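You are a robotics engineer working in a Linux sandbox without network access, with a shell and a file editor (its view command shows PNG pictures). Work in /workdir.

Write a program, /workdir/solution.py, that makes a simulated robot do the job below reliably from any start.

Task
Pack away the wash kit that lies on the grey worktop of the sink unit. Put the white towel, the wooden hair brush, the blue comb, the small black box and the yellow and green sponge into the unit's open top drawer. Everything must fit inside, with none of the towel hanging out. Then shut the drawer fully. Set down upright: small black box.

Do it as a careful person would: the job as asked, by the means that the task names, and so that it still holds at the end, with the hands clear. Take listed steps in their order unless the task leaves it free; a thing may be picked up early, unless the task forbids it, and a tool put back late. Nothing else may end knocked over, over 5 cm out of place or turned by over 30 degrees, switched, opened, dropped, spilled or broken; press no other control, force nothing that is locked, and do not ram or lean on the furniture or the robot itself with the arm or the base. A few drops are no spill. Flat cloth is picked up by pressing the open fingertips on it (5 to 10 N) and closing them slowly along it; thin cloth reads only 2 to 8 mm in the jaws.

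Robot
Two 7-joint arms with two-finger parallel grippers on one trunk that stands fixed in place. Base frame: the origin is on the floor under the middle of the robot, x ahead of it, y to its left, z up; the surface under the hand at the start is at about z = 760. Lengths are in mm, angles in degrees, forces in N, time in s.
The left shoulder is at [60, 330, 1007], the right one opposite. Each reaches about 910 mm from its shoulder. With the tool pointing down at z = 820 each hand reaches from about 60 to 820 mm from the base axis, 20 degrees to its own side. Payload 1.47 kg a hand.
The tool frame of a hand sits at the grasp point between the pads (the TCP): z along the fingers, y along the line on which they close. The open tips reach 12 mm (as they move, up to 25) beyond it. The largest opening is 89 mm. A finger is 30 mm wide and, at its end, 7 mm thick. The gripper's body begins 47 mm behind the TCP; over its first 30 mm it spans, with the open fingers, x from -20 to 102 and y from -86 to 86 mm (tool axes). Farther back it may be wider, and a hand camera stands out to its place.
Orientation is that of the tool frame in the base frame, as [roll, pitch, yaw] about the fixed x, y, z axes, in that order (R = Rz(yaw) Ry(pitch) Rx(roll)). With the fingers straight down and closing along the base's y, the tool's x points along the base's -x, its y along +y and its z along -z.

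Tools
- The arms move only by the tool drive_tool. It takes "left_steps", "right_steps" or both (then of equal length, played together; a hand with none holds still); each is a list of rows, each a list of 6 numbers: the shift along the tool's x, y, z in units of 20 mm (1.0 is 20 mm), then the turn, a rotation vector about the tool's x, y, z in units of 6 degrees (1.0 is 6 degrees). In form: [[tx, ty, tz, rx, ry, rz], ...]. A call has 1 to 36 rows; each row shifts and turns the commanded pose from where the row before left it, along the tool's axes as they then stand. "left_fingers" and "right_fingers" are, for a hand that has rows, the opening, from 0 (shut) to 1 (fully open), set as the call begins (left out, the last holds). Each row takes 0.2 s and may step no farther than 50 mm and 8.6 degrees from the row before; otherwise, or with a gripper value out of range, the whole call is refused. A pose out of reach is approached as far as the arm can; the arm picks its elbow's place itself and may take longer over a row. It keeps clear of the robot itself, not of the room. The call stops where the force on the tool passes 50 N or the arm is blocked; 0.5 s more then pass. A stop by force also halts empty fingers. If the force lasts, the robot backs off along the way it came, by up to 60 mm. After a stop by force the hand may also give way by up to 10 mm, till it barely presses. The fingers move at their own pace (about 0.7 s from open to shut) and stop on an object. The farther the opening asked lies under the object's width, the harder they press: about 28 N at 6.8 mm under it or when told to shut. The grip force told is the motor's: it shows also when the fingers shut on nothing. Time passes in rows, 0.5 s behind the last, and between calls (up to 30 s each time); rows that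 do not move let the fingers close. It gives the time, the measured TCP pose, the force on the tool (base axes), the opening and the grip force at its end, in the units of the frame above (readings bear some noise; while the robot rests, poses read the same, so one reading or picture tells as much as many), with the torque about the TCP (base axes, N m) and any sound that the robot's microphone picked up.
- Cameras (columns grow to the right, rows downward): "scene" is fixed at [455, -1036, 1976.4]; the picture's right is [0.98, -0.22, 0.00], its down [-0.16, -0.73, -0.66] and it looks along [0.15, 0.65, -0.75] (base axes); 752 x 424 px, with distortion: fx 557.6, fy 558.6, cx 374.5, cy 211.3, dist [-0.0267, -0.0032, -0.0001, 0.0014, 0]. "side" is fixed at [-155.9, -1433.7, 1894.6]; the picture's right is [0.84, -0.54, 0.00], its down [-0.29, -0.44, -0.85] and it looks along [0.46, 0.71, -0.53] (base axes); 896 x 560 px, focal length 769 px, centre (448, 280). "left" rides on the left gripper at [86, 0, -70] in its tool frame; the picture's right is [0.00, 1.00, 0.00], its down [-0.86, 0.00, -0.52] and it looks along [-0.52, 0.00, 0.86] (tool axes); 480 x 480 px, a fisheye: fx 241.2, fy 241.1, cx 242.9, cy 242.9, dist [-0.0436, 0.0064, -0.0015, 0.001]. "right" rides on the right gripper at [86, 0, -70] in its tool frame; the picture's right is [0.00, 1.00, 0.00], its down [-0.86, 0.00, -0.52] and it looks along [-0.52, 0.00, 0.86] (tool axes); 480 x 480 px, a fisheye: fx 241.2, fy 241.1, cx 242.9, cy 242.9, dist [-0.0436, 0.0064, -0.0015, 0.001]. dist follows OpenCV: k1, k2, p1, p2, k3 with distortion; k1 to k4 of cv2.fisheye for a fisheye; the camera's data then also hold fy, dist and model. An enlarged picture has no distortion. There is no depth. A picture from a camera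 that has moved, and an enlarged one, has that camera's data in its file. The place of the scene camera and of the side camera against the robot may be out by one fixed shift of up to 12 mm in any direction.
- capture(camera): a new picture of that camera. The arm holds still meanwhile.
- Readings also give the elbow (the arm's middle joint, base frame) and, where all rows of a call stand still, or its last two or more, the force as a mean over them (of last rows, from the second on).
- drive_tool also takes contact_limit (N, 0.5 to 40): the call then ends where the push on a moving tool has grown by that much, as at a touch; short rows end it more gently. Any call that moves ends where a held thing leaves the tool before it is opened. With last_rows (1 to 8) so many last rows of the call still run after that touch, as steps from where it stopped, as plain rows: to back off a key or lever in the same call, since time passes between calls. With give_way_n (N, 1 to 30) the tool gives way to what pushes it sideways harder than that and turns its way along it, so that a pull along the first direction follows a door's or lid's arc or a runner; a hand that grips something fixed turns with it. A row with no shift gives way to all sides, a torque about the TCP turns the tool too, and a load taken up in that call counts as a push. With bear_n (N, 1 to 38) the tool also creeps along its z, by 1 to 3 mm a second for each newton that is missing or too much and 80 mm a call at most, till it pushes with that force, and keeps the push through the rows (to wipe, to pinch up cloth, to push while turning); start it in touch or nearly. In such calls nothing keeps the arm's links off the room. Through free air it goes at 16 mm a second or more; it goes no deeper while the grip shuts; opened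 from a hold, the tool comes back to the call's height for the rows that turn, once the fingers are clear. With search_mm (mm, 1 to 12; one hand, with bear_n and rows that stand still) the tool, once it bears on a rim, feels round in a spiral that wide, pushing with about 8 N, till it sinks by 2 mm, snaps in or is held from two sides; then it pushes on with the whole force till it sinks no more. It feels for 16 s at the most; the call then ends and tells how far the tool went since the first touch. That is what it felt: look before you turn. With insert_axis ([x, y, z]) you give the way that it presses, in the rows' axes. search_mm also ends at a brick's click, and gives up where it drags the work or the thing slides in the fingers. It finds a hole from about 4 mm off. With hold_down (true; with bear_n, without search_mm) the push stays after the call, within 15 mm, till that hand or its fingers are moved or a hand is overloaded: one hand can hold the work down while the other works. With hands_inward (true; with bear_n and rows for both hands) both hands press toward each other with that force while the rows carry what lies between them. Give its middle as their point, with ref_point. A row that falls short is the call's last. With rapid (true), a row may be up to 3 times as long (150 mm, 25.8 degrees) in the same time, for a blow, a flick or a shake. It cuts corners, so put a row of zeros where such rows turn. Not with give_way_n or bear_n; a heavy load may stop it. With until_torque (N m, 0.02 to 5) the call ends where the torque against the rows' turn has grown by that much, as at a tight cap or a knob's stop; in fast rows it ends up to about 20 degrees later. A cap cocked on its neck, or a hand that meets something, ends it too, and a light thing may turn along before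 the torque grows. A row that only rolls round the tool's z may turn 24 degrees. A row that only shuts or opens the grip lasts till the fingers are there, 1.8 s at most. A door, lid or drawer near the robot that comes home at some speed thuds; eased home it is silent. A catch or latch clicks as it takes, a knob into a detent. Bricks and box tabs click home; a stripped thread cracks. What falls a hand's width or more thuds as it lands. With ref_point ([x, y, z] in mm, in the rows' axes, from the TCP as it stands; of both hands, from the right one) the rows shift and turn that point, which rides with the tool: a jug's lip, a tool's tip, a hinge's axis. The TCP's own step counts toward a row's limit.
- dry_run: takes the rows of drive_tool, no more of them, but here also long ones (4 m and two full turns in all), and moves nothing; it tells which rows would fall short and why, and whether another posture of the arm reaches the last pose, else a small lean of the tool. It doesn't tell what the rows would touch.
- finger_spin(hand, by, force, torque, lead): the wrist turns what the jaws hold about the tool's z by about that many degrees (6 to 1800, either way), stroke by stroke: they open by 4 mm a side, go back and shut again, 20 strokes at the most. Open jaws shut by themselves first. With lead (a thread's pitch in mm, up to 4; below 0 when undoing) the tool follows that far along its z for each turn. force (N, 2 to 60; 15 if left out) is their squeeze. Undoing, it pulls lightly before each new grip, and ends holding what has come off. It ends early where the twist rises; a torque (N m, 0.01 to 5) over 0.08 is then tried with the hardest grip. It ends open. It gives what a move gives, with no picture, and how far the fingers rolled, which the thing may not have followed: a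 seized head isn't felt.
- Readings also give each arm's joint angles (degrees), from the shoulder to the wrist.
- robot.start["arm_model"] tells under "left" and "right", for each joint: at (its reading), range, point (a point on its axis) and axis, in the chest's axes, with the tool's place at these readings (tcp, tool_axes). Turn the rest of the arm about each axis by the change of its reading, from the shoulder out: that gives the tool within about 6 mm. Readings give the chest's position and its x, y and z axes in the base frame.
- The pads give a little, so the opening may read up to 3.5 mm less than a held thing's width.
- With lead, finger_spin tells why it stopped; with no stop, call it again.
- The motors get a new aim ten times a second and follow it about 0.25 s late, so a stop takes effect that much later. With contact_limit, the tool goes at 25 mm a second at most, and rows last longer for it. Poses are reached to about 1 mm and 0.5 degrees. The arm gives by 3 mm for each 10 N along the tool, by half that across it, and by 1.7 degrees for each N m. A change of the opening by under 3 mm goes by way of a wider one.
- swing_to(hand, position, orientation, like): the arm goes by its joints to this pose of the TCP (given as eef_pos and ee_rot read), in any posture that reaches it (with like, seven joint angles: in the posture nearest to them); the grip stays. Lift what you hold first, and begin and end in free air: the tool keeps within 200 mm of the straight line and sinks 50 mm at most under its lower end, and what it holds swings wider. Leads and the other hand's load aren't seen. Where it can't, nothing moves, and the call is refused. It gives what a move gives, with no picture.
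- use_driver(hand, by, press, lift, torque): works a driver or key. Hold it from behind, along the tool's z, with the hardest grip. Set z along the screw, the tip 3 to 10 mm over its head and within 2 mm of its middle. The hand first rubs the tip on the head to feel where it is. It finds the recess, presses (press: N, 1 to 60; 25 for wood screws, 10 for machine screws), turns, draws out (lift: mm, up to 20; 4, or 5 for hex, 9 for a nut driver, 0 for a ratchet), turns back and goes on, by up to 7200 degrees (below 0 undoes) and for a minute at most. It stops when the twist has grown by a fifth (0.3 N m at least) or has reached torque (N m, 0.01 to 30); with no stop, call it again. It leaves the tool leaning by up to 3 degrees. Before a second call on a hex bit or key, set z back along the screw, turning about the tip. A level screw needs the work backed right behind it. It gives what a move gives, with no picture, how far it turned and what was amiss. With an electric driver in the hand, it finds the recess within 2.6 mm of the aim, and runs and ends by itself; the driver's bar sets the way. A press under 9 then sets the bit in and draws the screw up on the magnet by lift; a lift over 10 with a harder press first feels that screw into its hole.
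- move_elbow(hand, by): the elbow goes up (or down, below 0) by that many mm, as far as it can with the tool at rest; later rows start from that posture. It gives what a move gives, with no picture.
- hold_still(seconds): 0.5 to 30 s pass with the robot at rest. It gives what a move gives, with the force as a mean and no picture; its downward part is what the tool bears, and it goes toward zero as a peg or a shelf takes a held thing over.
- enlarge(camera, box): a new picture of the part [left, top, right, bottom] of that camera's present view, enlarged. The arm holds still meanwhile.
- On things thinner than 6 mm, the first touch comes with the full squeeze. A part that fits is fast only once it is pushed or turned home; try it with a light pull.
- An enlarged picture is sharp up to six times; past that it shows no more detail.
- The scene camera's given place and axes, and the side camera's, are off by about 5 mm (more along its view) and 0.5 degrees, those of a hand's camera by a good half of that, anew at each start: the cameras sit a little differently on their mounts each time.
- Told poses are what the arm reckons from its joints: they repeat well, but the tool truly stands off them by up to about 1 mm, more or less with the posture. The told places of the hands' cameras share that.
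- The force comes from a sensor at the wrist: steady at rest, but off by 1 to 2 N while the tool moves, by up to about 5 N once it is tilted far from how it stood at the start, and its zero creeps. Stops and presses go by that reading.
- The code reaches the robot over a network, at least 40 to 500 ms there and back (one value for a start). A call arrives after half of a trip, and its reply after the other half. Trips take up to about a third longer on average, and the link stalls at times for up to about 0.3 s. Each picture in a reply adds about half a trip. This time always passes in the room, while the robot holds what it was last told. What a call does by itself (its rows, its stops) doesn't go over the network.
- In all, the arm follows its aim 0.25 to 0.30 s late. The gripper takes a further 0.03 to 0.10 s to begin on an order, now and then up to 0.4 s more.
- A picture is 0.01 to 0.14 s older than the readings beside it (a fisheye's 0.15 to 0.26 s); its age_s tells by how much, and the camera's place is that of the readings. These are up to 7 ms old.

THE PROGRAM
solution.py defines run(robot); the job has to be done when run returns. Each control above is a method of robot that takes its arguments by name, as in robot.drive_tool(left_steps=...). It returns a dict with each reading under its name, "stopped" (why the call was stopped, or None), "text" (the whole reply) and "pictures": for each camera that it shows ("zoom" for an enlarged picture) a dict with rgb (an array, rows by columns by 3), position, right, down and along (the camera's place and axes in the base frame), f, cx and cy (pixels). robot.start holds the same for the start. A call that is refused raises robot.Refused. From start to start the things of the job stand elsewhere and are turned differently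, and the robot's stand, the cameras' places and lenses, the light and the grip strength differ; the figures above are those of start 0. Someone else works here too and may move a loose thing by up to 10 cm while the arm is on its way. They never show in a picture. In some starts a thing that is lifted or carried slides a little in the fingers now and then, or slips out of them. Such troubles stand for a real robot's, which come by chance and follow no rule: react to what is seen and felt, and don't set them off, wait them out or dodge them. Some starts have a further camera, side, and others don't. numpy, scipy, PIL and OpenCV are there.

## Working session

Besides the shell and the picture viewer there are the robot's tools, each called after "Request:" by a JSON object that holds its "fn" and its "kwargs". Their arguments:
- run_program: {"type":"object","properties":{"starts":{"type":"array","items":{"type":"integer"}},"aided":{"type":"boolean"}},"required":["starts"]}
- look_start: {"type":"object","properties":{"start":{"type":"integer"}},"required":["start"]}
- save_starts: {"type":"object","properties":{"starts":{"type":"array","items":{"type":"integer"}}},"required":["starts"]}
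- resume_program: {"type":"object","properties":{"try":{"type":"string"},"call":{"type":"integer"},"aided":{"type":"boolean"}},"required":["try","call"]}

Start 0 reads:
clock: 0.0
left_eef_pos: [319.8, -19.8, 1234.6]
left_ee_rot: [179.9, 0.0, 179.9]
left_contact_force: [0.0, 0.0, 0.0]
left_ft_torque: [0.0, 0.0, 0.0]
left_gripper_width: 88.8
left_gripper_force: 0.1
left_joint angles: [47.4, 1.5, 6.1, 69.9, -0.2, 108.7, -126.6]
left_elbow: [95.9, 282.1, 1298.9]
right_eef_pos: [335.9, -318.3, 1164.7]
right_ee_rot: [179.9, 0.1, -180.0]
right_contact_force: [0.0, 0.0, 0.0]
right_ft_torque: [0.0, 0.0, 0.0]
right_gripper_width: 88.8
right_gripper_force: 0.1
right_joint angles: [69.4, -49.5, -32.6, 113.1, -25.8, 109.5, -142.3]
right_elbow: [18.1, -522.0, 1231.1]
chest position: [0.1, -0.0, 1007.0]
chest axes: [[1.0, -0.0004, 0.0], [0.0004, 1.0, 0.0], [0.0, 0.0, 1.0]]
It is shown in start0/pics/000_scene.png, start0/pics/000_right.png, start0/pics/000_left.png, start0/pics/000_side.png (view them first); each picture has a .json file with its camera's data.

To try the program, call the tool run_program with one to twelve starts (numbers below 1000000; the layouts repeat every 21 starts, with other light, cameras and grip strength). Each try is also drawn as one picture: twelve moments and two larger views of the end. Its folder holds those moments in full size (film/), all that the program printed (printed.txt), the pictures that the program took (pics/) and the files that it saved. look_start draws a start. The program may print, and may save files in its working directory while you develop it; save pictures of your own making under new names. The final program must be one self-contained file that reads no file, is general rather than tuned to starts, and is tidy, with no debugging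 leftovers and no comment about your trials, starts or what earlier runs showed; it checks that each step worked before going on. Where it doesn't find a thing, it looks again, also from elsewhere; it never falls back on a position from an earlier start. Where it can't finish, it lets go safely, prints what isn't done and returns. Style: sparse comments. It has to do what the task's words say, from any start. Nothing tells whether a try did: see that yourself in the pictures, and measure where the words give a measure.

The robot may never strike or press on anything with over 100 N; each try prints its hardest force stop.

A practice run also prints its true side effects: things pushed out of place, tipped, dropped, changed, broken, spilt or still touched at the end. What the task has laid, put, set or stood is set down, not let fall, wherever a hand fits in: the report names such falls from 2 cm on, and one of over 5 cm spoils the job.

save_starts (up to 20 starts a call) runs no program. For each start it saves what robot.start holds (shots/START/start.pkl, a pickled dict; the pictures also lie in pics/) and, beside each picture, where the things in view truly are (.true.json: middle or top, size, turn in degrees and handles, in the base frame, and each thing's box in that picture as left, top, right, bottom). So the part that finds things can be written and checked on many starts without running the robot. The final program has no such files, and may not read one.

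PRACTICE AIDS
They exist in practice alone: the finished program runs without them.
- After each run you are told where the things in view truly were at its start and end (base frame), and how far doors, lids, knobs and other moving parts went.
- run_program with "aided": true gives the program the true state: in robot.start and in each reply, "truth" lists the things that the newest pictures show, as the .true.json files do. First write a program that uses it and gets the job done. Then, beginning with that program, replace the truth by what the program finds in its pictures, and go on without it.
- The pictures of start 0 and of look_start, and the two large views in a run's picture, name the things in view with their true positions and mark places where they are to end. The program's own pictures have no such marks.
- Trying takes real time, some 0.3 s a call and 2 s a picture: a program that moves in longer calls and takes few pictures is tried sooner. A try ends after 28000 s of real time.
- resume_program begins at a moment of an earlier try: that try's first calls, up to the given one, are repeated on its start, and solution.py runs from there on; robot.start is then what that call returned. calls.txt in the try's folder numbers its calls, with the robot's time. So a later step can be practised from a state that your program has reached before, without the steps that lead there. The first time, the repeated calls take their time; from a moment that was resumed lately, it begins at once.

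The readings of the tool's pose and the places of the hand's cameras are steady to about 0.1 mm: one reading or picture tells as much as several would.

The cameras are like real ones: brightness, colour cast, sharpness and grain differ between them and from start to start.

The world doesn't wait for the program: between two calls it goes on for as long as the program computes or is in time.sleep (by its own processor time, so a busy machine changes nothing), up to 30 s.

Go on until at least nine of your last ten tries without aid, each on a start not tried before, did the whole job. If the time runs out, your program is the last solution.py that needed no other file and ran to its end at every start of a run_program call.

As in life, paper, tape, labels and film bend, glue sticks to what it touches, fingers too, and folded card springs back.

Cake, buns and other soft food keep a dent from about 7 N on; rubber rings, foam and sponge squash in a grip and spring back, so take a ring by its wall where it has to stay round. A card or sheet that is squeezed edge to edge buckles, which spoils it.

```bash
cd /workdir; ls -laR . | head -50; for f in start0/pics/*.json; do echo $f; cat $f; echo; done; nproc; free -g; python3 -V; pip list 2>/dev/null
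```

```text
.:
total 16
drwxr-xr-x  4 agent agent 4096 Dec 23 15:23 .
drwxr-xr-x 22 root  root  4096 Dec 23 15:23 ..
drwxr-xr-x  2 agent agent 4096 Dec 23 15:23 pics
drwxr-xr-x  3 agent agent 4096 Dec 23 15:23 start0

./pics:
total 8
drwxr-xr-x 2 agent agent 4096 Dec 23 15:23 .
drwxr-xr-x 4 agent agent 4096 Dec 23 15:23 ..

./start0:
total 12
drwxr-xr-x 3 agent agent 4096 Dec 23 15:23 .
drwxr-xr-x 4 agent agent 4096 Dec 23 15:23 ..
drwxr-xr-x 2 agent agent 4096 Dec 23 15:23 pics

./start0/pics:
total 1844
drwxr-xr-x 2 agent agent   4096 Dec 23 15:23 .
drwxr-xr-x 3 agent agent   4096 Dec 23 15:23 ..
-rw-r--r-- 1 agent agent    270 Jan  1  1970 000_left.json
-rw-r--r-- 1 agent agent 349897 Jan  1  1970 000_left.png
-rw-r--r-- 1 agent agent    269 Jan  1  1970 000_right.json
-rw-r--r-- 1 agent agent 313964 Jan  1  1970 000_right.png
-rw-r--r-- 1 agent agent    277 Jan  1  1970 000_scene.json
-rw-r--r-- 1 agent agent 425016 Jan  1  1970 000_scene.png
-rw-r--r-- 1 agent agent    199 Jan  1  1970 000_side.json
-rw-r--r-- 1 agent agent 769696 Jan  1  1970 000_side.png
start0/pics/000_left.json
{"position": [233.4, -18.8, 1303.9], "right": [0.0018, 1.0, 0.0004], "down": [0.8566, -0.0018, 0.5161], "along": [0.5161, -0.0006, -0.8566], "f": 241.2, "cx": 242.9, "cy": 242.9, "fy": 241.1, "dist": [-0.0436, 0.0064, -0.0015, 0.001], "model": "fisheye", "age_s": 0.179}
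start0/pics/000_right.json
{"position": [249.8, -319.1, 1235.3], "right": [0.0003, 1.0, 0.0006], "down": [0.8557, -0.0005, 0.5175], "along": [0.5175, 0.0003, -0.8557], "f": 241.2, "cx": 242.9, "cy": 242.9, "fy": 241.1, "dist": [-0.0436, 0.0064, -0.0015, 0.001], "model": "fisheye", "age_s": 0.17}
start0/pics/000_scene.json
{"position": [455.0, -1036.0, 1976.4], "right": [0.9757, -0.2189, 0.0], "down": [-0.164, -0.7308, -0.6626], "along": [0.1451, 0.6466, -0.7489], "f": 557.6, "cx": 374.5, "cy": 211.3, "fy": 558.6, "dist": [-0.0267, -0.0032, -0.0001, 0.0014, 0], "model": "radial", "age_s": 0.053}
start0/pics/000_side.json
{"position": [-155.9, -1433.7, 1894.6], "right": [0.8388, -0.5445, 0.0], "down": [-0.2888, -0.4449, -0.8477], "along": [0.4616, 0.7111, -0.5304], "f": 769.3, "cx": 448.0, "cy": 280.0, "age_s": 0.039}
2
               total        used        free      shared  buff/cache   available
Mem:               3           0           3           0           0           3
Swap:              0           0           0
Python 3.13.15
```

View /workdir/start0/pics/000_scene.png

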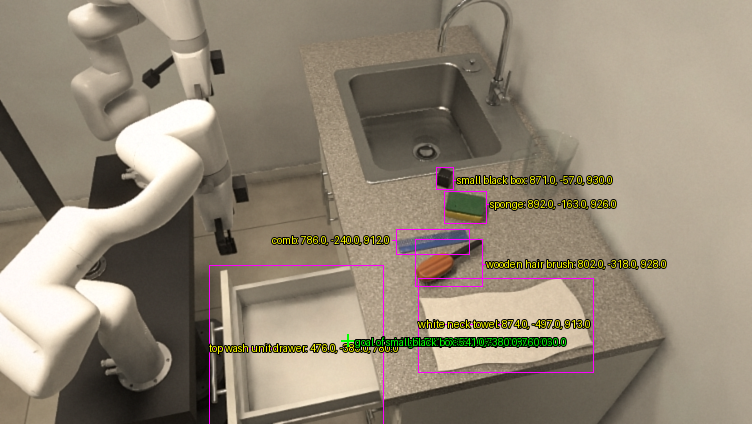

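View /workdir/start0/pics/000_side.png

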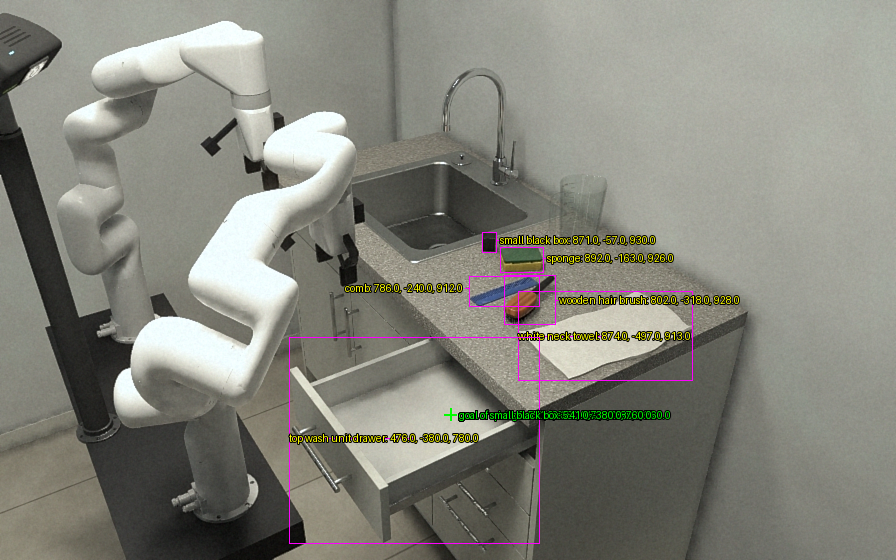

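View /workdir/start0/pics/000_left.png

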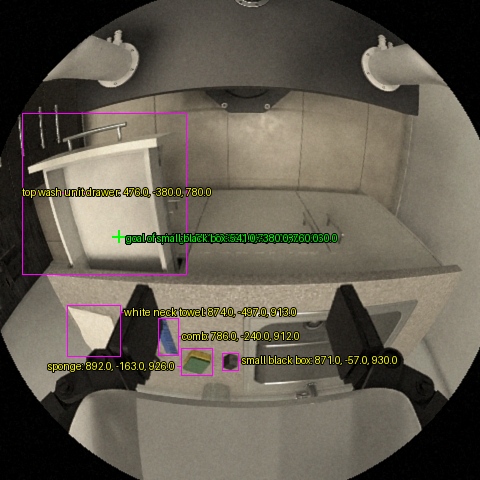

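View /workdir/start0/pics/000_right.png

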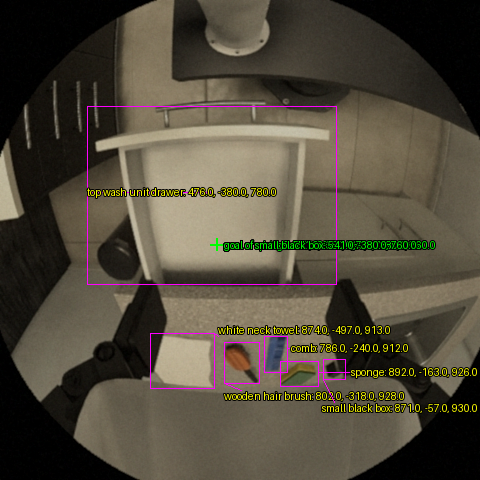

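Request:
{"fn": "save_starts", "kwargs": {"starts": [0,1,2,3,4,5,6,7,8,9,10,11,12,13,14,15,16,17,18,19]}}

```text
shots/0: start.pkl, pics/000_scene.true.json, pics/000_right.true.json, pics/000_left.true.json, pics/000_side.true.json
shots/1: start.pkl, pics/000_scene.true.json, pics/000_right.true.json, pics/000_left.true.json, pics/000_side.true.json
shots/2: start.pkl, pics/000_scene.true.json, pics/000_right.true.json, pics/000_left.true.json, pics/000_side.true.json
shots/3: start.pkl, pics/000_scene.true.json, pics/000_right.true.json, pics/000_left.true.json, pics/000_side.true.json
shots/4: start.pkl, pics/000_scene.true.json, pics/000_right.true.json, pics/000_left.true.json, pics/000_side.true.json
shots/5: start.pkl, pics/000_scene.true.json, pics/000_right.true.json, pics/000_left.true.json, pics/000_side.true.json
shots/6: start.pkl, pics/000_scene.true.json, pics/000_right.true.json, pics/000_left.true.json, pics/000_side.true.json
shots/7: start.pkl, pics/000_scene.true.json, pics/000_right.true.json, pics/000_left.true.json, pics/000_side.true.json
shots/8: start.pkl, pics/000_scene.true.json, pics/000_right.true.json, pics/000_left.true.json, pics/000_side.true.json
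shots/9: start.pkl, pics/000_scene.true.json, pics/000_right.true.json, pics/000_left.true.json, pics/000_side.true.json
shots/10: start.pkl, pics/000_scene.true.json, pics/000_right.true.json, pics/000_left.true.json, pics/000_side.true.json
shots/11: start.pkl, pics/000_scene.true.json, pics/000_right.true.json, pics/000_left.true.json, pics/000_side.true.json
shots/12: start.pkl, pics/000_scene.true.json, pics/000_right.true.json, pics/000_left.true.json, pics/000_side.true.json
shots/13: start.pkl, pics/000_scene.true.json, pics/000_right.true.json, pics/000_left.true.json, pics/000_side.true.json
shots/14: start.pkl, pics/000_scene.true.json, pics/000_right.true.json, pics/000_left.true.json, pics/000_side.true.json
shots/15: start.pkl, pics/000_scene.true.json, pics/000_right.true.json, pics/000_left.true.json, pics/000_side.true.json
shots/16: start.pkl, pics/000_scene.true.json, pics/000_right.true.json, pics/000_left.true.json, pics/000_side.true.json
shots/17: start.pkl, pics/000_scene.true.json, pics/000_right.true.json, pics/000_left.true.json, pics/000_side.true.json
shots/18: start.pkl, pics/000_scene.true.json, pics/000_right.true.json, pics/000_left.true.json, pics/000_side.true.json
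shots/19: start.pkl, pics/000_scene.true.json, pics/000_right.true.json, pics/000_left.true.json, pics/000_side.true.json
```

```bash
cd /workdir; ls shots/0 shots/0/pics shots/1/pics; cat shots/0/pics/000_scene.true.json; python3 -c "
import pickle
s=pickle.load(open('shots/0/start.pkl','rb'))
for k,v in s.items():
    if k=='pictures':
        for c,p in v.items(): print(c,{a:(b.shape if a=='rgb' else b) for a,b in p.items()})
    else: print(k,':',v)
"; python3 -c "import cv2,scipy,numpy,PIL;print(cv2.__version__,scipy.__version__,numpy.__version__)"; python3 -c "import matplotlib" ; python3 -c "import sklearn"; python3 -c "import torch"; which gcc g++
```

```text
shots/0:
pics
start.pkl

shots/0/pics:
000_left.json
000_left.png
000_left.true.json
000_right.json
000_right.png
000_right.true.json
000_scene.json
000_scene.png
000_scene.true.json
000_side.json
000_side.png
000_side.true.json

shots/1/pics:
000_left.json
000_left.png
000_left.true.json
000_right.json
000_right.png
000_right.true.json
000_scene.json
000_scene.png
000_scene.true.json
000_side.json
000_side.png
000_side.true.json
{"time_s": 0.0, "things": [{"name": "white neck towel", "centre": [874.0, -497.0, 913.0], "corners": [[1031.0, -585.0, 920.0], [1039.0, -411.0, 913.0], [707.0, -394.0, 920.0], [699.0, -569.0, 913.0]], "top_z": 921.0, "own_corners": [[707.0, -394.0, 920.0], [699.0, -569.0, 913.0], [1031.0, -585.0, 920.0], [1039.0, -411.0, 913.0]], "lies_open": 1.0, "box": [418, 278, 593, 372]}, {"name": "top wash unit drawer inside", "top": [541.0, -380.0, 760.0], "size": [310.0, 486.0], "yaw": -90.0}, {"name": "wooden hair brush", "centre": [802.0, -318.0, 928.0], "size": [183.0, 50.0, 37.0], "yaw": -159.0, "tilt": 0, "foot_top_z": [910.0, 947.0], "box": [415, 239, 482, 286]}, {"name": "comb", "centre":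 [786.0, -240.0, 912.0], "size": [175.0, 40.0, 4.0], "yaw": 180.0, "tilt": 0, "foot_top_z": [910.0, 914.0], "box": [396, 229, 469, 254]}, {"name": "sponge", "centre": [892.0, -163.0, 926.0], "corners": [[918.0, -210.0, 927.0], [945.0, -157.0, 913.0], [865.0, -116.0, 913.0], [838.0, -170.0, 913.0]], "top_z": 942.0, "box": [444, 191, 486, 223]}, {"name": "small black box", "centre": [871.0, -57.0, 930.0], "size": [30.0, 34.0, 40.0], "yaw": -128.0, "tilt": 0, "foot_top_z": [910.0, 950.0], "box": [436, 167, 453, 189]}, {"name": "top wash unit drawer", "centre": [476.0, -380.0, 780.0], "handles": [[230.0, -380.0, 796.0]], "moves": "slides", "axis": [-1.0, 0.0, 0.0], "now": 350.0, "shut_open": [0.0, 475.0], "box": [209, 265, 383, 430]}]}stopped : None
text : clock: 0.0
left_eef_pos: [319.8, -19.8, 1234.6]
left_ee_rot: [179.9, 0.0, 179.9]
left_contact_force: [0.0, 0.0, 0.0]
left_ft_torque: [0.0, 0.0, 0.0]
left_gripper_width: 88.8
left_gripper_force: 0.1
left_joint angles: [47.4, 1.5, 6.1, 69.9, -0.2, 108.7, -126.6]
left_elbow: [95.9, 282.1, 1298.9]
right_eef_pos: [335.9, -318.3, 1164.7]
right_ee_rot: [179.9, 0.1, -180.0]
right_contact_force: [0.0, 0.0, 0.0]
right_ft_torque: [0.0, 0.0, 0.0]
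right_gripper_width: 88.8
right_gripper_force: 0.1
right_joint angles: [69.4, -49.5, -32.6, 113.1, -25.8, 109.5, -142.3]
right_elbow: [18.1, -522.0, 1231.1]
chest position: [0.1, -0.0, 1007.0]
chest axes: [[1.0, -0.0004, 0.0], [0.0004, 1.0, 0.0], [0.0, 0.0, 1.0]]
clock : 0.0
left_eef_pos : [319.8, -19.8, 1234.6]
left_ee_rot : [179.9, 0.0, 179.9]
left_contact_force : [0.0, 0.0, 0.0]
left_ft_torque : [0.0, 0.0, 0.0]
left_gripper_width : 88.8
left_gripper_force : 0.1
left_joint angles : [47.4, 1.5, 6.1, 69.9, -0.2, 108.7, -126.6]
left_elbow : [95.9, 282.1, 1298.9]
right_eef_pos : [335.9, -318.3, 1164.7]
right_ee_rot : [179.9, 0.1, -180.0]
right_contact_force : [0.0, 0.0, 0.0]
right_ft_torque : [0.0, 0.0, 0.0]
right_gripper_width : 88.8
right_gripper_force : 0.1
right_joint angles : [69.4, -49.5, -32.6, 113.1, -25.8, 109.5, -142.3]
right_elbow : [18.1, -522.0, 1231.1]
chest position : [0.1, -0.0, 1007.0]
chest axes : [[1.0, -0.0004, 0.0], [0.0004, 1.0, 0.0], [0.0, 0.0, 1.0]]
scene {'position': array([  455. , -1036. ,  1976.4]), 'right': array([ 0.9757, -0.2189,  0.    ]), 'down': array([-0.164 , -0.7308, -0.6626]), 'along': array([ 0.1451,  0.6466, -0.7489]), 'f': 557.6, 'cx': 374.5, 'cy': 211.3, 'fy': 558.6, 'dist': array([-0.0267, -0.0032, -0.0001,  0.0014,  0.    ]), 'model': 'radial', 'age_s': 0.053, 'rgb': (424, 752, 3)}
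right {'position': array([ 249.8, -319.1, 1235.3]), 'right': array([3.e-04, 1.e+00, 6.e-04]), 'down': array([ 8.557e-01, -5.000e-04,  5.175e-01]), 'along': array([ 5.175e-01,  3.000e-04, -8.557e-01]), 'f': 241.2, 'cx': 242.9, 'cy': 242.9, 'fy': 241.1, 'dist': array([-0.0436,  0.0064, -0.0015,  0.001 ]), 'model': 'fisheye', 'age_s': 0.17, 'rgb': (480, 480, 3)}
left {'position': array([ 233.4,  -18.8, 1303.9]), 'right': array([1.8e-03, 1.0e+00, 4.0e-04]), 'down': array([ 0.8566, -0.0018,  0.5161]), 'along': array([ 5.161e-01, -6.000e-04, -8.566e-01]), 'f': 241.2, 'cx': 242.9, 'cy': 242.9, 'fy': 241.1, 'dist': array([-0.0436,  0.0064, -0.0015,  0.001 ]), 'model': 'fisheye', 'age_s': 0.179, 'rgb': (480, 480, 3)}
side {'position': array([ -155.9, -1433.7,  1894.6]), 'right': array([ 0.8388, -0.5445,  0.    ]), 'down': array([-0.2888, -0.4449, -0.8477]), 'along': array([ 0.4616,  0.7111, -0.5304]), 'f': 769.3, 'cx': 448.0, 'cy': 280.0, 'age_s': 0.039, 'rgb': (560, 896, 3)}
arm_model : {'left': {'at': [47.43, 1.51, 6.15, 69.86, -0.2, 108.72, -126.58], 'range': [[-175.0, 175.0], [-116.0, 118.0], [-175.0, 175.0], [-3.0, 181.0], [-175.0, 175.0], [-95.0, 178.0], [-175.0, 175.0]], 'point': [[60.0, 330.0, 0.0], [60.0, 330.0, 0.0], [65.2, 324.3, 292.9], [96.4, 282.1, 291.5], [274.8, 41.1, 474.4], [274.8, 41.1, 474.4], [319.9, -19.8, 377.3]], 'axis': [[0.0, 0.0, -1.0], [0.7365, 0.6764, 0.0], [-0.0178, 0.0194, -0.9997], [0.8047, 0.5937, -0.0028], [-0.5633, 0.762, -0.3195], [0.8041, 0.5946, 0.0005], [0.0005, -0.0015, 1.0]], 'slides': [False, False, False, False, False, False, False], 'tcp': [319.8, -19.6, 227.5], 'tool_axes': [[-1.0, 0.0017, 0.0005], [0.0017, 1.0, 0.0015], [-0.0005, 0.0015, -1.0]]}, 'right': {'at': [69.43, -49.51, -32.57, 113.08, -25.75, 109.46, -142.28], 'range': [[-175.0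, 175.0], [-116.0, 118.0], [-175.0, 175.0], [-3.0, 181.0], [-175.0, 175.0], [-95.0, 178.0], [-175.0, 175.0]], 'point': [[60.0, -330.0, 0.0], [60.0, -330.0, 0.0], [-18.3, -538.6, 190.2], [18.2, -521.7, 223.9], [275.6, -365.2, 404.4], [275.6, -365.2, 404.4], [335.9, -318.6, 307.6]], 'axis': [[0.0, 0.0, 1.0], [-0.9362, 0.3514, 0.0], [-0.2673, -0.712, 0.6493], [-0.6661, 0.6234, 0.4095], [0.7454, 0.5764, 0.335], [-0.6117, 0.7911, 0.0001], [0.0015, 0.0013, -1.0]], 'slides': [False, False, False, False, False, False, False], 'tcp': [336.1, -318.4, 157.8], 'tool_axes': [[-1.0, 0.0, -0.0015], [0.0, 1.0, 0.0013], [0.0015, 0.0013, -1.0]]}}
4.12.0 1.16.1 2.3.5Traceback (most recent call last):
  File "<string>", line 1, in <module>
    import matplotlib
ModuleNotFoundError: No module named 'matplotlib'
Traceback (most recent call last):
  File "<string>", line 1, in <module>
    import sklearn
ModuleNotFoundError: No module named 'sklearn'
Traceback (most recent call last):
  File "<string>", line 1, in <module>
    import torch
ModuleNotFoundError: No module named 'torch'
which: no gcc in (/usr/local/sbin:/usr/local/bin:/usr/sbin:/usr/bin:/sbin:/bin)
which: no g++ in (/usr/local/sbin:/usr/local/bin:/usr/sbin:/usr/bin:/sbin:/bin)
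```

Request:
{"fn": "save_starts", "kwargs": {"starts": [20,21,22,23,24,25,26,27,28,29,30,31,32,33,34,35,36,37,38,39]}}

```text
shots/20: start.pkl, pics/000_scene.true.json, pics/000_right.true.json, pics/000_left.true.json, pics/000_side.true.json
shots/21: start.pkl, pics/000_scene.true.json, pics/000_right.true.json, pics/000_left.true.json, pics/000_side.true.json
shots/22: start.pkl, pics/000_scene.true.json, pics/000_right.true.json, pics/000_left.true.json, pics/000_side.true.json
shots/23: start.pkl, pics/000_scene.true.json, pics/000_right.true.json, pics/000_left.true.json, pics/000_side.true.json
shots/24: start.pkl, pics/000_scene.true.json, pics/000_right.true.json, pics/000_left.true.json, pics/000_side.true.json
shots/25: start.pkl, pics/000_scene.true.json, pics/000_right.true.json, pics/000_left.true.json, pics/000_side.true.json
shots/26: start.pkl, pics/000_scene.true.json, pics/000_right.true.json, pics/000_left.true.json, pics/000_side.true.json
shots/27: start.pkl, pics/000_scene.true.json, pics/000_right.true.json, pics/000_left.true.json, pics/000_side.true.json
shots/28: start.pkl, pics/000_scene.true.json, pics/000_right.true.json, pics/000_left.true.json, pics/000_side.true.json
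shots/29: start.pkl, pics/000_scene.true.json, pics/000_right.true.json, pics/000_left.true.json, pics/000_side.true.json
shots/30: start.pkl, pics/000_scene.true.json, pics/000_right.true.json, pics/000_left.true.json, pics/000_side.true.json
shots/31: start.pkl, pics/000_scene.true.json, pics/000_right.true.json, pics/000_left.true.json, pics/000_side.true.json
shots/32: start.pkl, pics/000_scene.true.json, pics/000_right.true.json, pics/000_left.true.json, pics/000_side.true.json
shots/33: start.pkl, pics/000_scene.true.json, pics/000_right.true.json, pics/000_left.true.json, pics/000_side.true.json
shots/34: start.pkl, pics/000_scene.true.json, pics/000_right.true.json, pics/000_left.true.json, pics/000_side.true.json
shots/35: start.pkl, pics/000_scene.true.json, pics/000_right.true.json, pics/000_left.true.json, pics/000_side.true.json
shots/36: start.pkl, pics/000_scene.true.json, pics/000_right.true.json, pics/000_left.true.json, pics/000_side.true.json
shots/37: start.pkl, pics/000_scene.true.json, pics/000_right.true.json, pics/000_left.true.json, pics/000_side.true.json
shots/38: start.pkl, pics/000_scene.true.json, pics/000_right.true.json, pics/000_left.true.json, pics/000_side.true.json
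shots/39: start.pkl, pics/000_scene.true.json, pics/000_right.true.json, pics/000_left.true.json, pics/000_side.true.json
```

```bash
cd /workdir; cat > summ.py <<'E'
import pickle,json,glob,sys,numpy as np
for i in range(int(sys.argv[1]),int(sys.argv[2])):
    s=pickle.load(open(f'shots/{i}/start.pkl','rb'))
    T={}
    for f in sorted(glob.glob(f'shots/{i}/pics/*.true.json')):
        for t in json.load(open(f))['things']: T[t['name']]=t
    print('==',i,list(s['pictures']),'L',s['left_eef_pos'],'R',s['right_eef_pos'],s['right_ee_rot'],'chest',s['chest position'],'scene',s['pictures']['scene']['position'])
    for n,t in sorted(T.items()):
        print('   ',n,{k:v for k,v in t.items() if k not in('name','box','own_corners','tilt','moves','lies_open')})
E
python3 summ.py 0 12
```

```text
== 0 ['scene', 'right', 'left', 'side'] L [319.8, -19.8, 1234.6] R [335.9, -318.3, 1164.7] [179.9, 0.1, -180.0] chest [0.1, -0.0, 1007.0] scene [  455.  -1036.   1976.4]
    comb {'centre': [786.0, -240.0, 912.0], 'size': [175.0, 40.0, 4.0], 'yaw': 180.0, 'foot_top_z': [910.0, 914.0]}
    small black box {'centre': [871.0, -57.0, 930.0], 'size': [30.0, 34.0, 40.0], 'yaw': -128.0, 'foot_top_z': [910.0, 950.0]}
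    sponge {'centre': [892.0, -163.0, 926.0], 'corners': [[918.0, -210.0, 927.0], [945.0, -157.0, 913.0], [865.0, -116.0, 913.0], [838.0, -170.0, 913.0]], 'top_z': 942.0}
    top wash unit drawer {'centre': [476.0, -380.0, 780.0], 'handles': [[230.0, -380.0, 796.0]], 'axis': [-1.0, 0.0, 0.0], 'now': 350.0, 'shut_open': [0.0, 475.0]}
    top wash unit drawer inside {'top': [541.0, -380.0, 760.0], 'size': [310.0, 486.0], 'yaw': -90.0}
    white neck towel {'centre': [874.0, -497.0, 913.0], 'corners': [[1031.0, -585.0, 920.0], [1039.0, -411.0, 913.0], [707.0, -394.0, 920.0], [699.0, -569.0, 913.0]], 'top_z': 921.0}
    wooden hair brush {'centre': [802.0, -318.0, 928.0], 'size': [183.0, 50.0, 37.0], 'yaw': -159.0, 'foot_top_z': [910.0, 947.0]}
== 1 ['scene', 'right', 'left', 'side'] L [289.0, 263.8, 1212.0] R [318.8, -33.0, 1234.3] [-180.0, 0.0, -180.0] chest [0.1, 0.1, 1007.1] scene [ 780.6 -447.3 1649.6]
    comb {'centre': [555.0, 353.0, 912.0], 'size': [175.0, 40.0, 4.0], 'yaw': -111.0, 'foot_top_z': [910.0, 914.0]}
    small black box {'centre': [715.0, 483.0, 930.0], 'size': [30.0, 34.0, 40.0], 'yaw': 0.0, 'foot_top_z': [910.0, 950.0]}
    sponge {'centre': [601.0, 177.0, 926.0], 'corners': [[598.0, 123.0, 913.0], [652.0, 195.0, 913.0], [604.0, 231.0, 927.0], [550.0, 159.0, 939.0]], 'top_z': 942.0}
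    top wash unit drawer {'centre': [535.0, -2.0, 780.0], 'handles': [[361.0, -177.0, 796.0]], 'axis': [-0.71, -0.71, 0.0], 'now': 350.0, 'shut_open': [0.0, 475.0]}
    top wash unit drawer inside {'top': [581.0, 43.0, 760.0], 'size': [310.0, 486.0], 'yaw': -45.0}
    white neck towel {'centre': [898.0, 196.0, 913.0], 'corners': [[1072.0, 246.0, 920.0], [954.0, 374.0, 913.0], [708.0, 151.0, 920.0], [826.0, 22.0, 913.0]], 'top_z': 921.0}
    wooden hair brush {'centre': [808.0, 407.0, 928.0], 'size': [183.0, 50.0, 37.0], 'yaw': 64.0, 'foot_top_z': [910.0, 947.0]}
== 2 ['scene', 'right', 'left', 'side'] L [362.4, 287.7, 1126.9] R [318.4, -35.0, 1136.2] [-180.0, 0.0, -180.0] chest [-0.2, 0.0, 1007.0] scene [ 988.6 -469.  1459.5]
    comb {'centre': [588.0, 200.0, 912.0], 'size': [175.0, 40.0, 4.0], 'yaw': 97.0, 'foot_top_z': [910.0, 914.0]}
    small black box {'centre': [539.0, 441.0, 930.0], 'size': [30.0, 34.0, 40.0], 'yaw': 162.0, 'foot_top_z': [910.0, 950.0]}
    sponge {'centre': [703.0, 416.0, 926.0], 'corners': [[722.0, 366.0, 927.0], [757.0, 415.0, 913.0], [683.0, 466.0, 913.0], [649.0, 417.0, 913.0]], 'top_z': 942.0}
    top wash unit drawer {'centre': [535.0, -2.0, 780.0], 'handles': [[361.0, -177.0, 796.0]], 'axis': [-0.71, -0.71, 0.0], 'now': 350.0, 'shut_open': [0.0, 475.0]}
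    top wash unit drawer inside {'top': [581.0, 43.0, 760.0], 'size': [310.0, 486.0], 'yaw': -45.0}
    white neck towel {'centre': [898.0, 196.0, 913.0], 'corners': [[1072.0, 246.0, 920.0], [954.0, 374.0, 913.0], [708.0, 151.0, 920.0], [826.0, 22.0, 913.0]], 'top_z': 921.0}
    wooden hair brush {'centre': [784.0, 312.0, 928.0], 'size': [183.0, 50.0, 37.0], 'yaw': -126.0, 'foot_top_z': [910.0, 947.0]}
== 3 ['scene', 'right', 'left', 'side'] L [411.6, 459.3, 1171.9] R [391.5, 7.5, 1157.2] [-180.0, 0.0, 180.0] chest [-0.1, 0.1, 1007.0] scene [1205.9  202.8 1977.6]
    comb {'centre': [295.0, 888.0, 912.0], 'size': [175.0, 40.0, 4.0], 'yaw': 93.0, 'foot_top_z': [910.0, 914.0]}
    small black box {'centre': [209.0, 682.0, 930.0], 'size': [30.0, 34.0, 40.0], 'yaw': 58.0, 'foot_top_z': [910.0, 950.0]}
    sponge {'centre': [189.0, 807.0, 926.0], 'corners': [[239.0, 828.0, 913.0], [189.0, 861.0, 913.0], [140.0, 786.0, 939.0], [190.0, 753.0, 913.0]], 'top_z': 942.0}
    top wash unit drawer {'centre': [480.0, 527.0, 780.0], 'handles': [[480.0, 280.0, 796.0]], 'axis': [0.0, -1.0, 0.0], 'now': 350.0, 'shut_open': [0.0, 475.0]}
    top wash unit drawer inside {'top': [480.0, 591.0, 760.0], 'size': [310.0, 486.0], 'yaw': 0.0}
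    white neck towel {'centre': [597.0, 924.0, 913.0], 'corners': [[684.0, 1081.0, 920.0], [511.0, 1089.0, 913.0], [494.0, 757.0, 920.0], [669.0, 749.0, 913.0]], 'top_z': 921.0}
    wooden hair brush {'centre': [421.0, 841.0, 928.0], 'size': [183.0, 50.0, 37.0], 'yaw': 77.0, 'foot_top_z': [910.0, 947.0]}
== 4 ['scene', 'right', 'left', 'side'] L [314.2, 232.6, 1164.7] R [390.5, -19.6, 1180.4] [-179.9, 0.0, 180.0] chest [-0.0, -0.0, 1006.9] scene [ 682.1 -396.  1710.5]
    comb {'centre': [615.0, 144.0, 912.0], 'size': [175.0, 40.0, 4.0], 'yaw': -35.0, 'foot_top_z': [910.0, 914.0]}
    small black box {'centre': [644.0, 496.0, 930.0], 'size': [30.0, 34.0, 40.0], 'yaw': -162.0, 'foot_top_z': [910.0, 950.0]}
    sponge {'centre': [569.0, 366.0, 926.0], 'corners': [[597.0, 320.0, 913.0], [601.0, 409.0, 927.0], [541.0, 412.0, 913.0], [537.0, 322.0, 913.0]], 'top_z': 942.0}
    top wash unit drawer {'centre': [535.0, -2.0, 780.0], 'handles': [[361.0, -177.0, 796.0]], 'axis': [-0.71, -0.71, 0.0], 'now': 350.0, 'shut_open': [0.0, 475.0]}
    top wash unit drawer inside {'top': [581.0, 43.0, 760.0], 'size': [310.0, 486.0], 'yaw': -45.0}
    white neck towel {'centre': [898.0, 196.0, 913.0], 'corners': [[1072.0, 246.0, 920.0], [954.0, 374.0, 913.0], [708.0, 151.0, 920.0], [826.0, 22.0, 913.0]], 'top_z': 921.0}
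    wooden hair brush {'centre': [807.0, 402.0, 928.0], 'size': [183.0, 50.0, 37.0], 'yaw': -72.0, 'foot_top_z': [910.0, 947.0]}
== 5 ['scene', 'right', 'left', 'side'] L [331.8, 207.0, 1227.9] R [379.0, -99.4, 1226.6] [179.9, 0.1, -180.0] chest [-0.1, 0.1, 1007.0] scene [ 455.  -637.1 1417.9]
    comb {'centre': [733.0, 324.0, 912.0], 'size': [175.0, 40.0, 4.0], 'yaw': 173.0, 'foot_top_z': [910.0, 914.0]}
    small black box {'centre': [638.0, 219.0, 930.0], 'size': [30.0, 34.0, 40.0], 'yaw': -112.0, 'foot_top_z': [910.0, 950.0]}
    sponge {'centre': [475.0, 380.0, 927.0], 'corners': [[494.0, 329.0, 939.0], [514.0, 416.0, 939.0], [456.0, 430.0, 914.0], [435.0, 343.0, 913.0]], 'top_z': 943.0}
    top wash unit drawer {'centre': [535.0, -2.0, 780.0], 'handles': [[361.0, -177.0, 796.0]], 'axis': [-0.71, -0.71, 0.0], 'now': 350.0, 'shut_open': [0.0, 475.0]}
    top wash unit drawer inside {'top': [581.0, 43.0, 760.0], 'size': [310.0, 486.0], 'yaw': -45.0}
    white neck towel {'centre': [898.0, 196.0, 913.0], 'corners': [[1072.0, 246.0, 920.0], [954.0, 374.0, 913.0], [708.0, 151.0, 920.0], [826.0, 22.0, 913.0]], 'top_z': 921.0}
    wooden hair brush {'centre': [727.0, 25.0, 928.0], 'size': [183.0, 50.0, 37.0], 'yaw': 139.0, 'foot_top_z': [910.0, 947.0]}
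== 6 ['scene', 'right', 'left', 'side'] L [338.7, 315.4, 1135.6] R [317.5, -39.5, 1165.6] [180.0, 0.0, -180.0] chest [-0.2, -0.1, 1007.0] scene [ 959.7 -425.4 1568.1]
    comb {'centre': [594.0, 314.0, 912.0], 'size': [175.0, 40.0, 4.0], 'yaw': -179.0, 'foot_top_z': [910.0, 914.0]}
    small black box {'centre': [807.0, 446.0, 930.0], 'size': [30.0, 34.0, 40.0], 'yaw': 67.0, 'foot_top_z': [910.0, 950.0]}
    sponge {'centre': [498.0, 406.0, 926.0], 'corners': [[552.0, 408.0, 913.0], [517.0, 456.0, 927.0], [444.0, 404.0, 939.0], [479.0, 356.0, 913.0]], 'top_z': 942.0}
    top wash unit drawer {'centre': [535.0, -2.0, 780.0], 'handles': [[361.0, -177.0, 796.0]], 'axis': [-0.71, -0.71, 0.0], 'now': 350.0, 'shut_open': [0.0, 475.0]}
    top wash unit drawer inside {'top': [581.0, 43.0, 760.0], 'size': [310.0, 486.0], 'yaw': -45.0}
    white neck towel {'centre': [898.0, 196.0, 913.0], 'corners': [[1072.0, 246.0, 920.0], [954.0, 374.0, 913.0], [708.0, 151.0, 920.0], [826.0, 22.0, 913.0]], 'top_z': 921.0}
    wooden hair brush {'centre': [708.0, 77.0, 928.0], 'size': [183.0, 50.0, 37.0], 'yaw': -34.0, 'foot_top_z': [910.0, 947.0]}
== 7 ['scene', 'right', 'left', 'side'] L [380.8, 262.1, 1154.6] R [391.5, -8.6, 1187.5] [180.0, 0.0, -180.0] chest [0.0, -0.1, 1007.2] scene [ 855.5 -794.  1748. ]
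    comb {'centre': [543.0, 231.0, 912.0], 'size': [175.0, 40.0, 4.0], 'yaw': 19.0, 'foot_top_z': [910.0, 914.0]}
    small black box {'centre': [622.0, 419.0, 930.0], 'size': [30.0, 34.0, 40.0], 'yaw': 123.0, 'foot_top_z': [910.0, 950.0]}
    sponge {'centre': [444.0, 307.0, 926.0], 'corners': [[496.0, 293.0, 913.0], [477.0, 349.0, 913.0], [392.0, 322.0, 927.0], [411.0, 265.0, 913.0]], 'top_z': 942.0}
    top wash unit drawer {'centre': [535.0, -2.0, 780.0], 'handles': [[361.0, -177.0, 796.0]], 'axis': [-0.71, -0.71, 0.0], 'now': 350.0, 'shut_open': [0.0, 475.0]}
    top wash unit drawer inside {'top': [581.0, 43.0, 760.0], 'size': [310.0, 486.0], 'yaw': -45.0}
    white neck towel {'centre': [898.0, 196.0, 913.0], 'corners': [[1072.0, 246.0, 920.0], [954.0, 374.0, 913.0], [708.0, 151.0, 920.0], [826.0, 22.0, 913.0]], 'top_z': 921.0}
    wooden hair brush {'centre': [743.0, 312.0, 928.0], 'size': [183.0, 50.0, 37.0], 'yaw': 29.0, 'foot_top_z': [910.0, 947.0]}
== 8 ['scene', 'right', 'left', 'side'] L [321.3, 223.8, 1197.2] R [382.7, -82.6, 1170.2] [-180.0, 0.0, 180.0] chest [0.1, 0.1, 1006.9] scene [ 943.8 -775.7 1739.7]
    comb {'centre': [581.0, 381.0, 912.0], 'size': [175.0, 40.0, 4.0], 'yaw': 179.0, 'foot_top_z': [910.0, 914.0]}
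    small black box {'centre': [791.0, 428.0, 930.0], 'size': [30.0, 34.0, 40.0], 'yaw': 13.0, 'foot_top_z': [910.0, 950.0]}
    sponge {'centre': [598.0, 175.0, 926.0], 'corners': [[599.0, 122.0, 913.0], [648.0, 197.0, 913.0], [597.0, 229.0, 913.0], [549.0, 154.0, 927.0]], 'top_z': 942.0}
    top wash unit drawer {'centre': [535.0, -2.0, 780.0], 'handles': [[361.0, -177.0, 796.0]], 'axis': [-0.71, -0.71, 0.0], 'now': 350.0, 'shut_open': [0.0, 475.0]}
    top wash unit drawer inside {'top': [581.0, 43.0, 760.0], 'size': [310.0, 486.0], 'yaw': -45.0}
    white neck towel {'centre': [898.0, 196.0, 913.0], 'corners': [[1072.0, 246.0, 920.0], [954.0, 374.0, 913.0], [708.0, 151.0, 920.0], [826.0, 22.0, 913.0]], 'top_z': 921.0}
    wooden hair brush {'centre': [711.0, 291.0, 928.0], 'size': [183.0, 50.0, 37.0], 'yaw': -165.0, 'foot_top_z': [910.0, 947.0]}
== 9 ['scene', 'right', 'left', 'side'] L [369.8, 278.2, 1142.3] R [385.3, -67.8, 1172.6] [180.0, 0.0, 180.0] chest [0.0, -0.0, 1007.0] scene [ 602.7 -392.5 1711.1]
    comb {'centre': [577.0, 247.0, 912.0], 'size': [175.0, 40.0, 4.0], 'yaw': 72.0, 'foot_top_z': [910.0, 914.0]}
    small black box {'centre': [499.0, 409.0, 930.0], 'size': [30.0, 34.0, 40.0], 'yaw': 83.0, 'foot_top_z': [910.0, 950.0]}
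    sponge {'centre': [424.0, 318.0, 926.0], 'corners': [[467.0, 285.0, 913.0], [439.0, 370.0, 913.0], [382.0, 352.0, 913.0], [410.0, 266.0, 939.0]], 'top_z': 942.0}
    top wash unit drawer {'centre': [535.0, -2.0, 780.0], 'handles': [[361.0, -177.0, 796.0]], 'axis': [-0.71, -0.71, 0.0], 'now': 350.0, 'shut_open': [0.0, 475.0]}
    top wash unit drawer inside {'top': [581.0, 43.0, 760.0], 'size': [310.0, 486.0], 'yaw': -45.0}
    white neck towel {'centre': [898.0, 196.0, 913.0], 'corners': [[1072.0, 246.0, 920.0], [954.0, 374.0, 913.0], [708.0, 151.0, 920.0], [826.0, 22.0, 913.0]], 'top_z': 921.0}
    wooden hair brush {'centre': [671.0, 204.0, 928.0], 'size': [183.0, 50.0, 37.0], 'yaw': -135.0, 'foot_top_z': [910.0, 947.0]}
== 10 ['scene', 'right', 'left', 'side'] L [326.7, 326.9, 1219.3] R [319.7, -4.5, 1230.6] [179.9, 0.0, -179.9] chest [-0.2, -0.0, 1006.9] scene [ 771.7 -817.8 1736.3]
    comb {'centre': [520.0, 307.0, 912.0], 'size': [175.0, 40.0, 4.0], 'yaw': 134.0, 'foot_top_z': [910.0, 914.0]}
    small black box {'centre': [576.0, 514.0, 930.0], 'size': [30.0, 34.0, 40.0], 'yaw': 34.0, 'foot_top_z': [910.0, 950.0]}
    sponge {'centre': [691.0, 394.0, 926.0], 'corners': [[685.0, 340.0, 927.0], [742.0, 409.0, 939.0], [697.0, 448.0, 913.0], [639.0, 379.0, 913.0]], 'top_z': 942.0}
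    top wash unit drawer {'centre': [535.0, -2.0, 780.0], 'handles': [[361.0, -177.0, 796.0]], 'axis': [-0.71, -0.71, 0.0], 'now': 350.0, 'shut_open': [0.0, 475.0]}
    top wash unit drawer inside {'top': [581.0, 43.0, 760.0], 'size': [310.0, 486.0], 'yaw': -45.0}
    white neck towel {'centre': [898.0, 196.0, 913.0], 'corners': [[1072.0, 246.0, 920.0], [954.0, 374.0, 913.0], [708.0, 151.0, 920.0], [826.0, 22.0, 913.0]], 'top_z': 921.0}
    wooden hair brush {'centre': [634.0, 192.0, 928.0], 'size': [183.0, 50.0, 37.0], 'yaw': 71.0, 'foot_top_z': [910.0, 947.0]}
== 11 ['scene', 'right', 'left', 'side'] L [317.0, 229.8, 1192.9] R [312.2, -70.3, 1235.4] [-180.0, -0.1, -179.9] chest [0.1, -0.0, 1006.9] scene [ 840.9 -406.7 1616.3]
    comb {'centre': [592.0, 284.0, 912.0], 'size': [175.0, 40.0, 4.0], 'yaw': -150.0, 'foot_top_z': [910.0, 914.0]}
    small black box {'centre': [633.0, 456.0, 930.0], 'size': [30.0, 34.0, 40.0], 'yaw': 89.0, 'foot_top_z': [910.0, 950.0]}
    sponge {'centre': [460.0, 310.0, 926.0], 'corners': [[482.0, 261.0, 913.0], [513.0, 312.0, 927.0], [437.0, 359.0, 939.0], [406.0, 307.0, 913.0]], 'top_z': 942.0}
    top wash unit drawer {'centre': [535.0, -2.0, 780.0], 'handles': [[361.0, -177.0, 796.0]], 'axis': [-0.71, -0.71, 0.0], 'now': 350.0, 'shut_open': [0.0, 475.0]}
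    top wash unit drawer inside {'top': [581.0, 43.0, 760.0], 'size': [310.0, 486.0], 'yaw': -45.0}
    white neck towel {'centre': [898.0, 196.0, 913.0], 'corners': [[1072.0, 246.0, 920.0], [954.0, 374.0, 913.0], [708.0, 151.0, 920.0], [826.0, 22.0, 913.0]], 'top_z': 921.0}
    wooden hair brush {'centre': [670.0, 203.0, 928.0], 'size': [183.0, 50.0, 37.0], 'yaw': -115.0, 'foot_top_z': [910.0, 947.0]}
```

```bash
cd /workdir; cat > summ2.py <<'E'
import pickle,json,glob,sys,numpy as np
for i in range(int(sys.argv[1]),int(sys.argv[2])):
    s=pickle.load(open(f'shots/{i}/start.pkl','rb'))
    T={}
    for f in sorted(glob.glob(f'shots/{i}/pics/*.true.json')):
        for t in json.load(open(f))['things']: T[t['name']]=t
    d=T['top wash unit drawer']; a=-np.array(d['axis'][:2]); a/=np.linalg.norm(a); l=np.array([-a[1],a[0]]); h=np.array(d['handles'][0][:2])
    def loc(p): q=np.array(p[:2])-h; return '(%4d,%4d)'%(q@a,q@l)
    ang=np.degrees(np.arctan2(a[1],a[0]))
    o=f"{i:2d} {'S' if 'side' in s['pictures'] else '-'} ang {ang:3.0f} h {h} open {d['now']:.0f} "
    for n in ['white neck towel','wooden hair brush','comb','sponge','small black box']:
        t=T.get(n)
        if t is None: o+=' MISSING'; continue
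        o+=f" {n.split()[-1]}{loc(t['centre'])}"+(f"y{(t['yaw']-ang+180)%360-180:4.0f}" if 'yaw' in t else '')
    print(o, [n for n in T if n not in ['white neck towel','wooden hair brush','comb','sponge','small black box','top wash unit drawer','top wash unit drawer inside']])
E
python3 summ2.py 0 40
python3 - <<'E'
import cv2,numpy as np
for cam,name in (('scene','m_scene'),):
  for k in range(2):
    ims=[]
    for i in range(k*12,k*12+12):
        im=cv2.imread(f'shots/{i}/pics/000_{cam}.png'); im=cv2.resize(im,(640,360)); cv2.putText(im,str(i),(5,25),0,0.9,(0,0,255),2); ims.append(im)
    cv2.imwrite(f'pics/{name}{k}.png',np.vstack([np.hstack(ims[r*3:r*3+3]) for r in range(4)]))
E
```

```text
 0 S ang  -0 h [ 230. -380.] open 350  towel( 644,-117) brush( 572,  62)y-159 comb( 556, 140)y-180 sponge( 662, 217) box( 641, 323)y-128 []
 1 S ang  45 h [ 361. -177.] open 350  towel( 643,-115) brush( 729,  96)y  19 comb( 511, 237)y-156 sponge( 420,  80) box( 717, 216)y -45 []
 2 S ang  45 h [ 361. -177.] open 350  towel( 643,-115) brush( 644,  46)y-171 comb( 427, 106)y  52 sponge( 661, 177) box( 562, 311)y 117 []
 3 S ang  90 h [480. 280.] open 350  towel( 644,-117) brush( 561,  59)y -13 comb( 608, 185)y   3 sponge( 527, 291) box( 402, 271)y -32 []
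 4 S ang  45 h [ 361. -177.] open 350  towel( 643,-115) brush( 724,  94)y-117 comb( 406,  47)y -80 sponge( 531, 236) box( 675, 275)y 153 []
 5 S ang  45 h [ 361. -177.] open 350  towel( 643,-115) brush( 401,-115)y  94 comb( 617,  91)y 128 sponge( 474, 313) box( 475,  84)y-157 []
 6 S ang  45 h [ 361. -177.] open 350  towel( 643,-115) brush( 424, -65)y -79 comb( 511, 182)y 136 sponge( 509, 315) box( 755, 125)y  22 []
 7 S ang  45 h [ 361. -177.] open 350  towel( 643,-115) brush( 615,  75)y -16 comb( 417, 159)y -26 sponge( 400, 283) box( 605, 236)y  78 []
 8 S ang  45 h [ 361. -177.] open 350  towel( 643,-115) brush( 578,  83)y 150 comb( 550, 239)y 134 sponge( 416,  81) box( 731, 123)y -32 []
 9 S ang  45 h [ 361. -177.] open 350  towel( 643,-115) brush( 488,  50)y-180 comb( 452, 147)y  27 sponge( 394, 305) box( 511, 316)y  38 []
10 S ang  45 h [ 361. -177.] open 350  towel( 643,-115) brush( 453,  67)y  26 comb( 454, 229)y  89 sponge( 637, 170) box( 640, 336)y -11 []
11 S ang  45 h [ 361. -177.] open 350  towel( 643,-115) brush( 487,  50)y-160 comb( 489, 162)y 165 sponge( 414, 274) box( 639, 255)y  44 []
12 S ang  -0 h [ 230. -380.] open 350  towel( 644,-117) brush( 414, -76)y  85 comb( 489, 145)y -15 sponge( 439, 255) box( 653,  50)y 169 []
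13 S ang  -0 h [ 280. -380.] open 350  towel( 644,-117) brush( 408,  33)y  88 comb( 539, 182)y  -9 sponge( 450, 309) box( 592,  14)y-140 []
14 S ang  45 h [ 361. -177.] open 350  towel( 643,-115) brush( 585,  93)y  90 comb( 444, 140)y -15 sponge( 400, 275) box( 545, 334)y-145 []
15 S ang  45 h [ 361. -177.] open 350  towel( 643,-115) brush( 659, 115)y-169 comb( 395,  -9)y  66 sponge( 520, 312) box( 531,  60)y  80 []
16 S ang  45 h [ 361. -177.] open 350  towel( 643,-115) brush( 652,  82)y 126 comb( 394, -22)y -78 sponge( 403, 293) box( 502, 117)y -83 []
17 S ang  45 h [ 361. -177.] open 350  towel( 643,-115) brush( 572,  48)y   8 comb( 495, 170)y 177 sponge( 569, 304) box( 734, 137)y  33 []
18 S ang  45 h [ 361. -177.] open 350  towel( 643,-115) brush( 487,  72)y-148 comb( 688, 155)y  -6 sponge( 425, 251) box( 506, 225)y -58 []
19 S ang  -0 h [ 280. -380.] open 350  towel( 644,-116) brush( 495,  50)y-180 comb( 433, 140)y-180 sponge( 422, 267) box( 547, 286)y -10 []
20 S ang  45 h [ 361. -177.] open 350  towel( 643,-115) brush( 574,  49)y-173 comb( 412, 140)y-180 sponge( 417, 278) box( 540, 309)y 113 []
21 S ang  -0 h [ 230. -380.] open 350  towel( 644,-117) brush( 572,  62)y-159 comb( 556, 140)y-180 sponge( 662, 217) box( 641, 323)y-128 []
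22 S ang  45 h [ 361. -177.] open 350  towel( 643,-115) brush( 728,  97)y  19 comb( 511, 237)y-156 sponge( 420,  80) box( 717, 216)y -45 []
23 S ang  45 h [ 361. -177.] open 350  towel( 643,-115) brush( 644,  46)y-171 comb( 427, 106)y  52 sponge( 661, 177) box( 562, 311)y 117 []
24 S ang  90 h [480. 280.] open 350  towel( 644,-116) brush( 562,  60)y -13 comb( 608, 185)y   3 sponge( 527, 291) box( 402, 271)y -32 []
25 S ang  45 h [ 361. -177.] open 350  towel( 643,-115) brush( 724,  94)y-117 comb( 406,  47)y -80 sponge( 531, 236) box( 675, 275)y 153 []
26 S ang  45 h [ 361. -177.] open 350  towel( 643,-115) brush( 401,-115)y  94 comb( 616,  91)y 128 sponge( 474, 313) box( 475,  84)y-157 []
27 S ang  45 h [ 361. -177.] open 350  towel( 643,-115) brush( 424, -65)y -79 comb( 511, 182)y 136 sponge( 509, 315) box( 755, 123)y  22 []
28 S ang  45 h [ 361. -177.] open 350  towel( 643,-115) brush( 615,  75)y -16 comb( 417, 159)y -26 sponge( 400, 283) box( 605, 236)y  78 []
29 S ang  45 h [ 361. -177.] open 350  towel( 643,-115) brush( 578,  83)y 150 comb( 550, 239)y 134 sponge( 416,  81) box( 731, 123)y -32 []
30 S ang  45 h [ 361. -177.] open 350  towel( 643,-115) brush( 488,  50)y-180 comb( 453, 147)y  27 sponge( 394, 305) box( 511, 318)y  38 ['measuring jug']
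31 S ang  45 h [ 361. -177.] open 350  towel( 643,-115) brush( 453,  67)y  26 comb( 454, 229)y  89 sponge( 637, 170) box( 640, 336)y -11 []
32 S ang  45 h [ 361. -177.] open 350  towel( 643,-115) brush( 487,  50)y-160 comb( 489, 162)y 165 sponge( 414, 274) box( 639, 255)y  44 []
33 S ang  -0 h [ 230. -380.] open 350  towel( 644,-116) brush( 414, -75)y  85 comb( 489, 145)y -15 sponge( 439, 255) box( 653,  50)y 169 []
34 S ang  -0 h [ 280. -380.] open 350  towel( 644,-116) brush( 408,  34)y  88 comb( 539, 182)y  -9 sponge( 450, 309) box( 592,  14)y-140 []
35 S ang  45 h [ 361. -177.] open 350  towel( 643,-115) brush( 585,  93)y  90 comb( 444, 140)y -15 sponge( 400, 275) box( 545, 334)y-145 []
36 S ang  45 h [ 361. -177.] open 350  towel( 643,-115) brush( 659, 115)y-169 comb( 395,  -9)y  66 sponge( 520, 312) box( 531,  60)y  80 []
37 S ang  45 h [ 361. -177.] open 350  towel( 643,-115) brush( 652,  82)y 126 comb( 394, -22)y -78 sponge( 403, 293) box( 502, 117)y -83 ['measuring jug']
38 S ang  45 h [ 361. -177.] open 350  towel( 643,-115) brush( 572,  48)y   8 comb( 495, 170)y 177 sponge( 569, 304) box( 734, 137)y  33 []
39 S ang  45 h [ 361. -177.] open 350  towel( 643,-115) brush( 487,  72)y-148 comb( 688, 155)y  -6 sponge( 425, 251) box( 506, 225)y -58 []
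```

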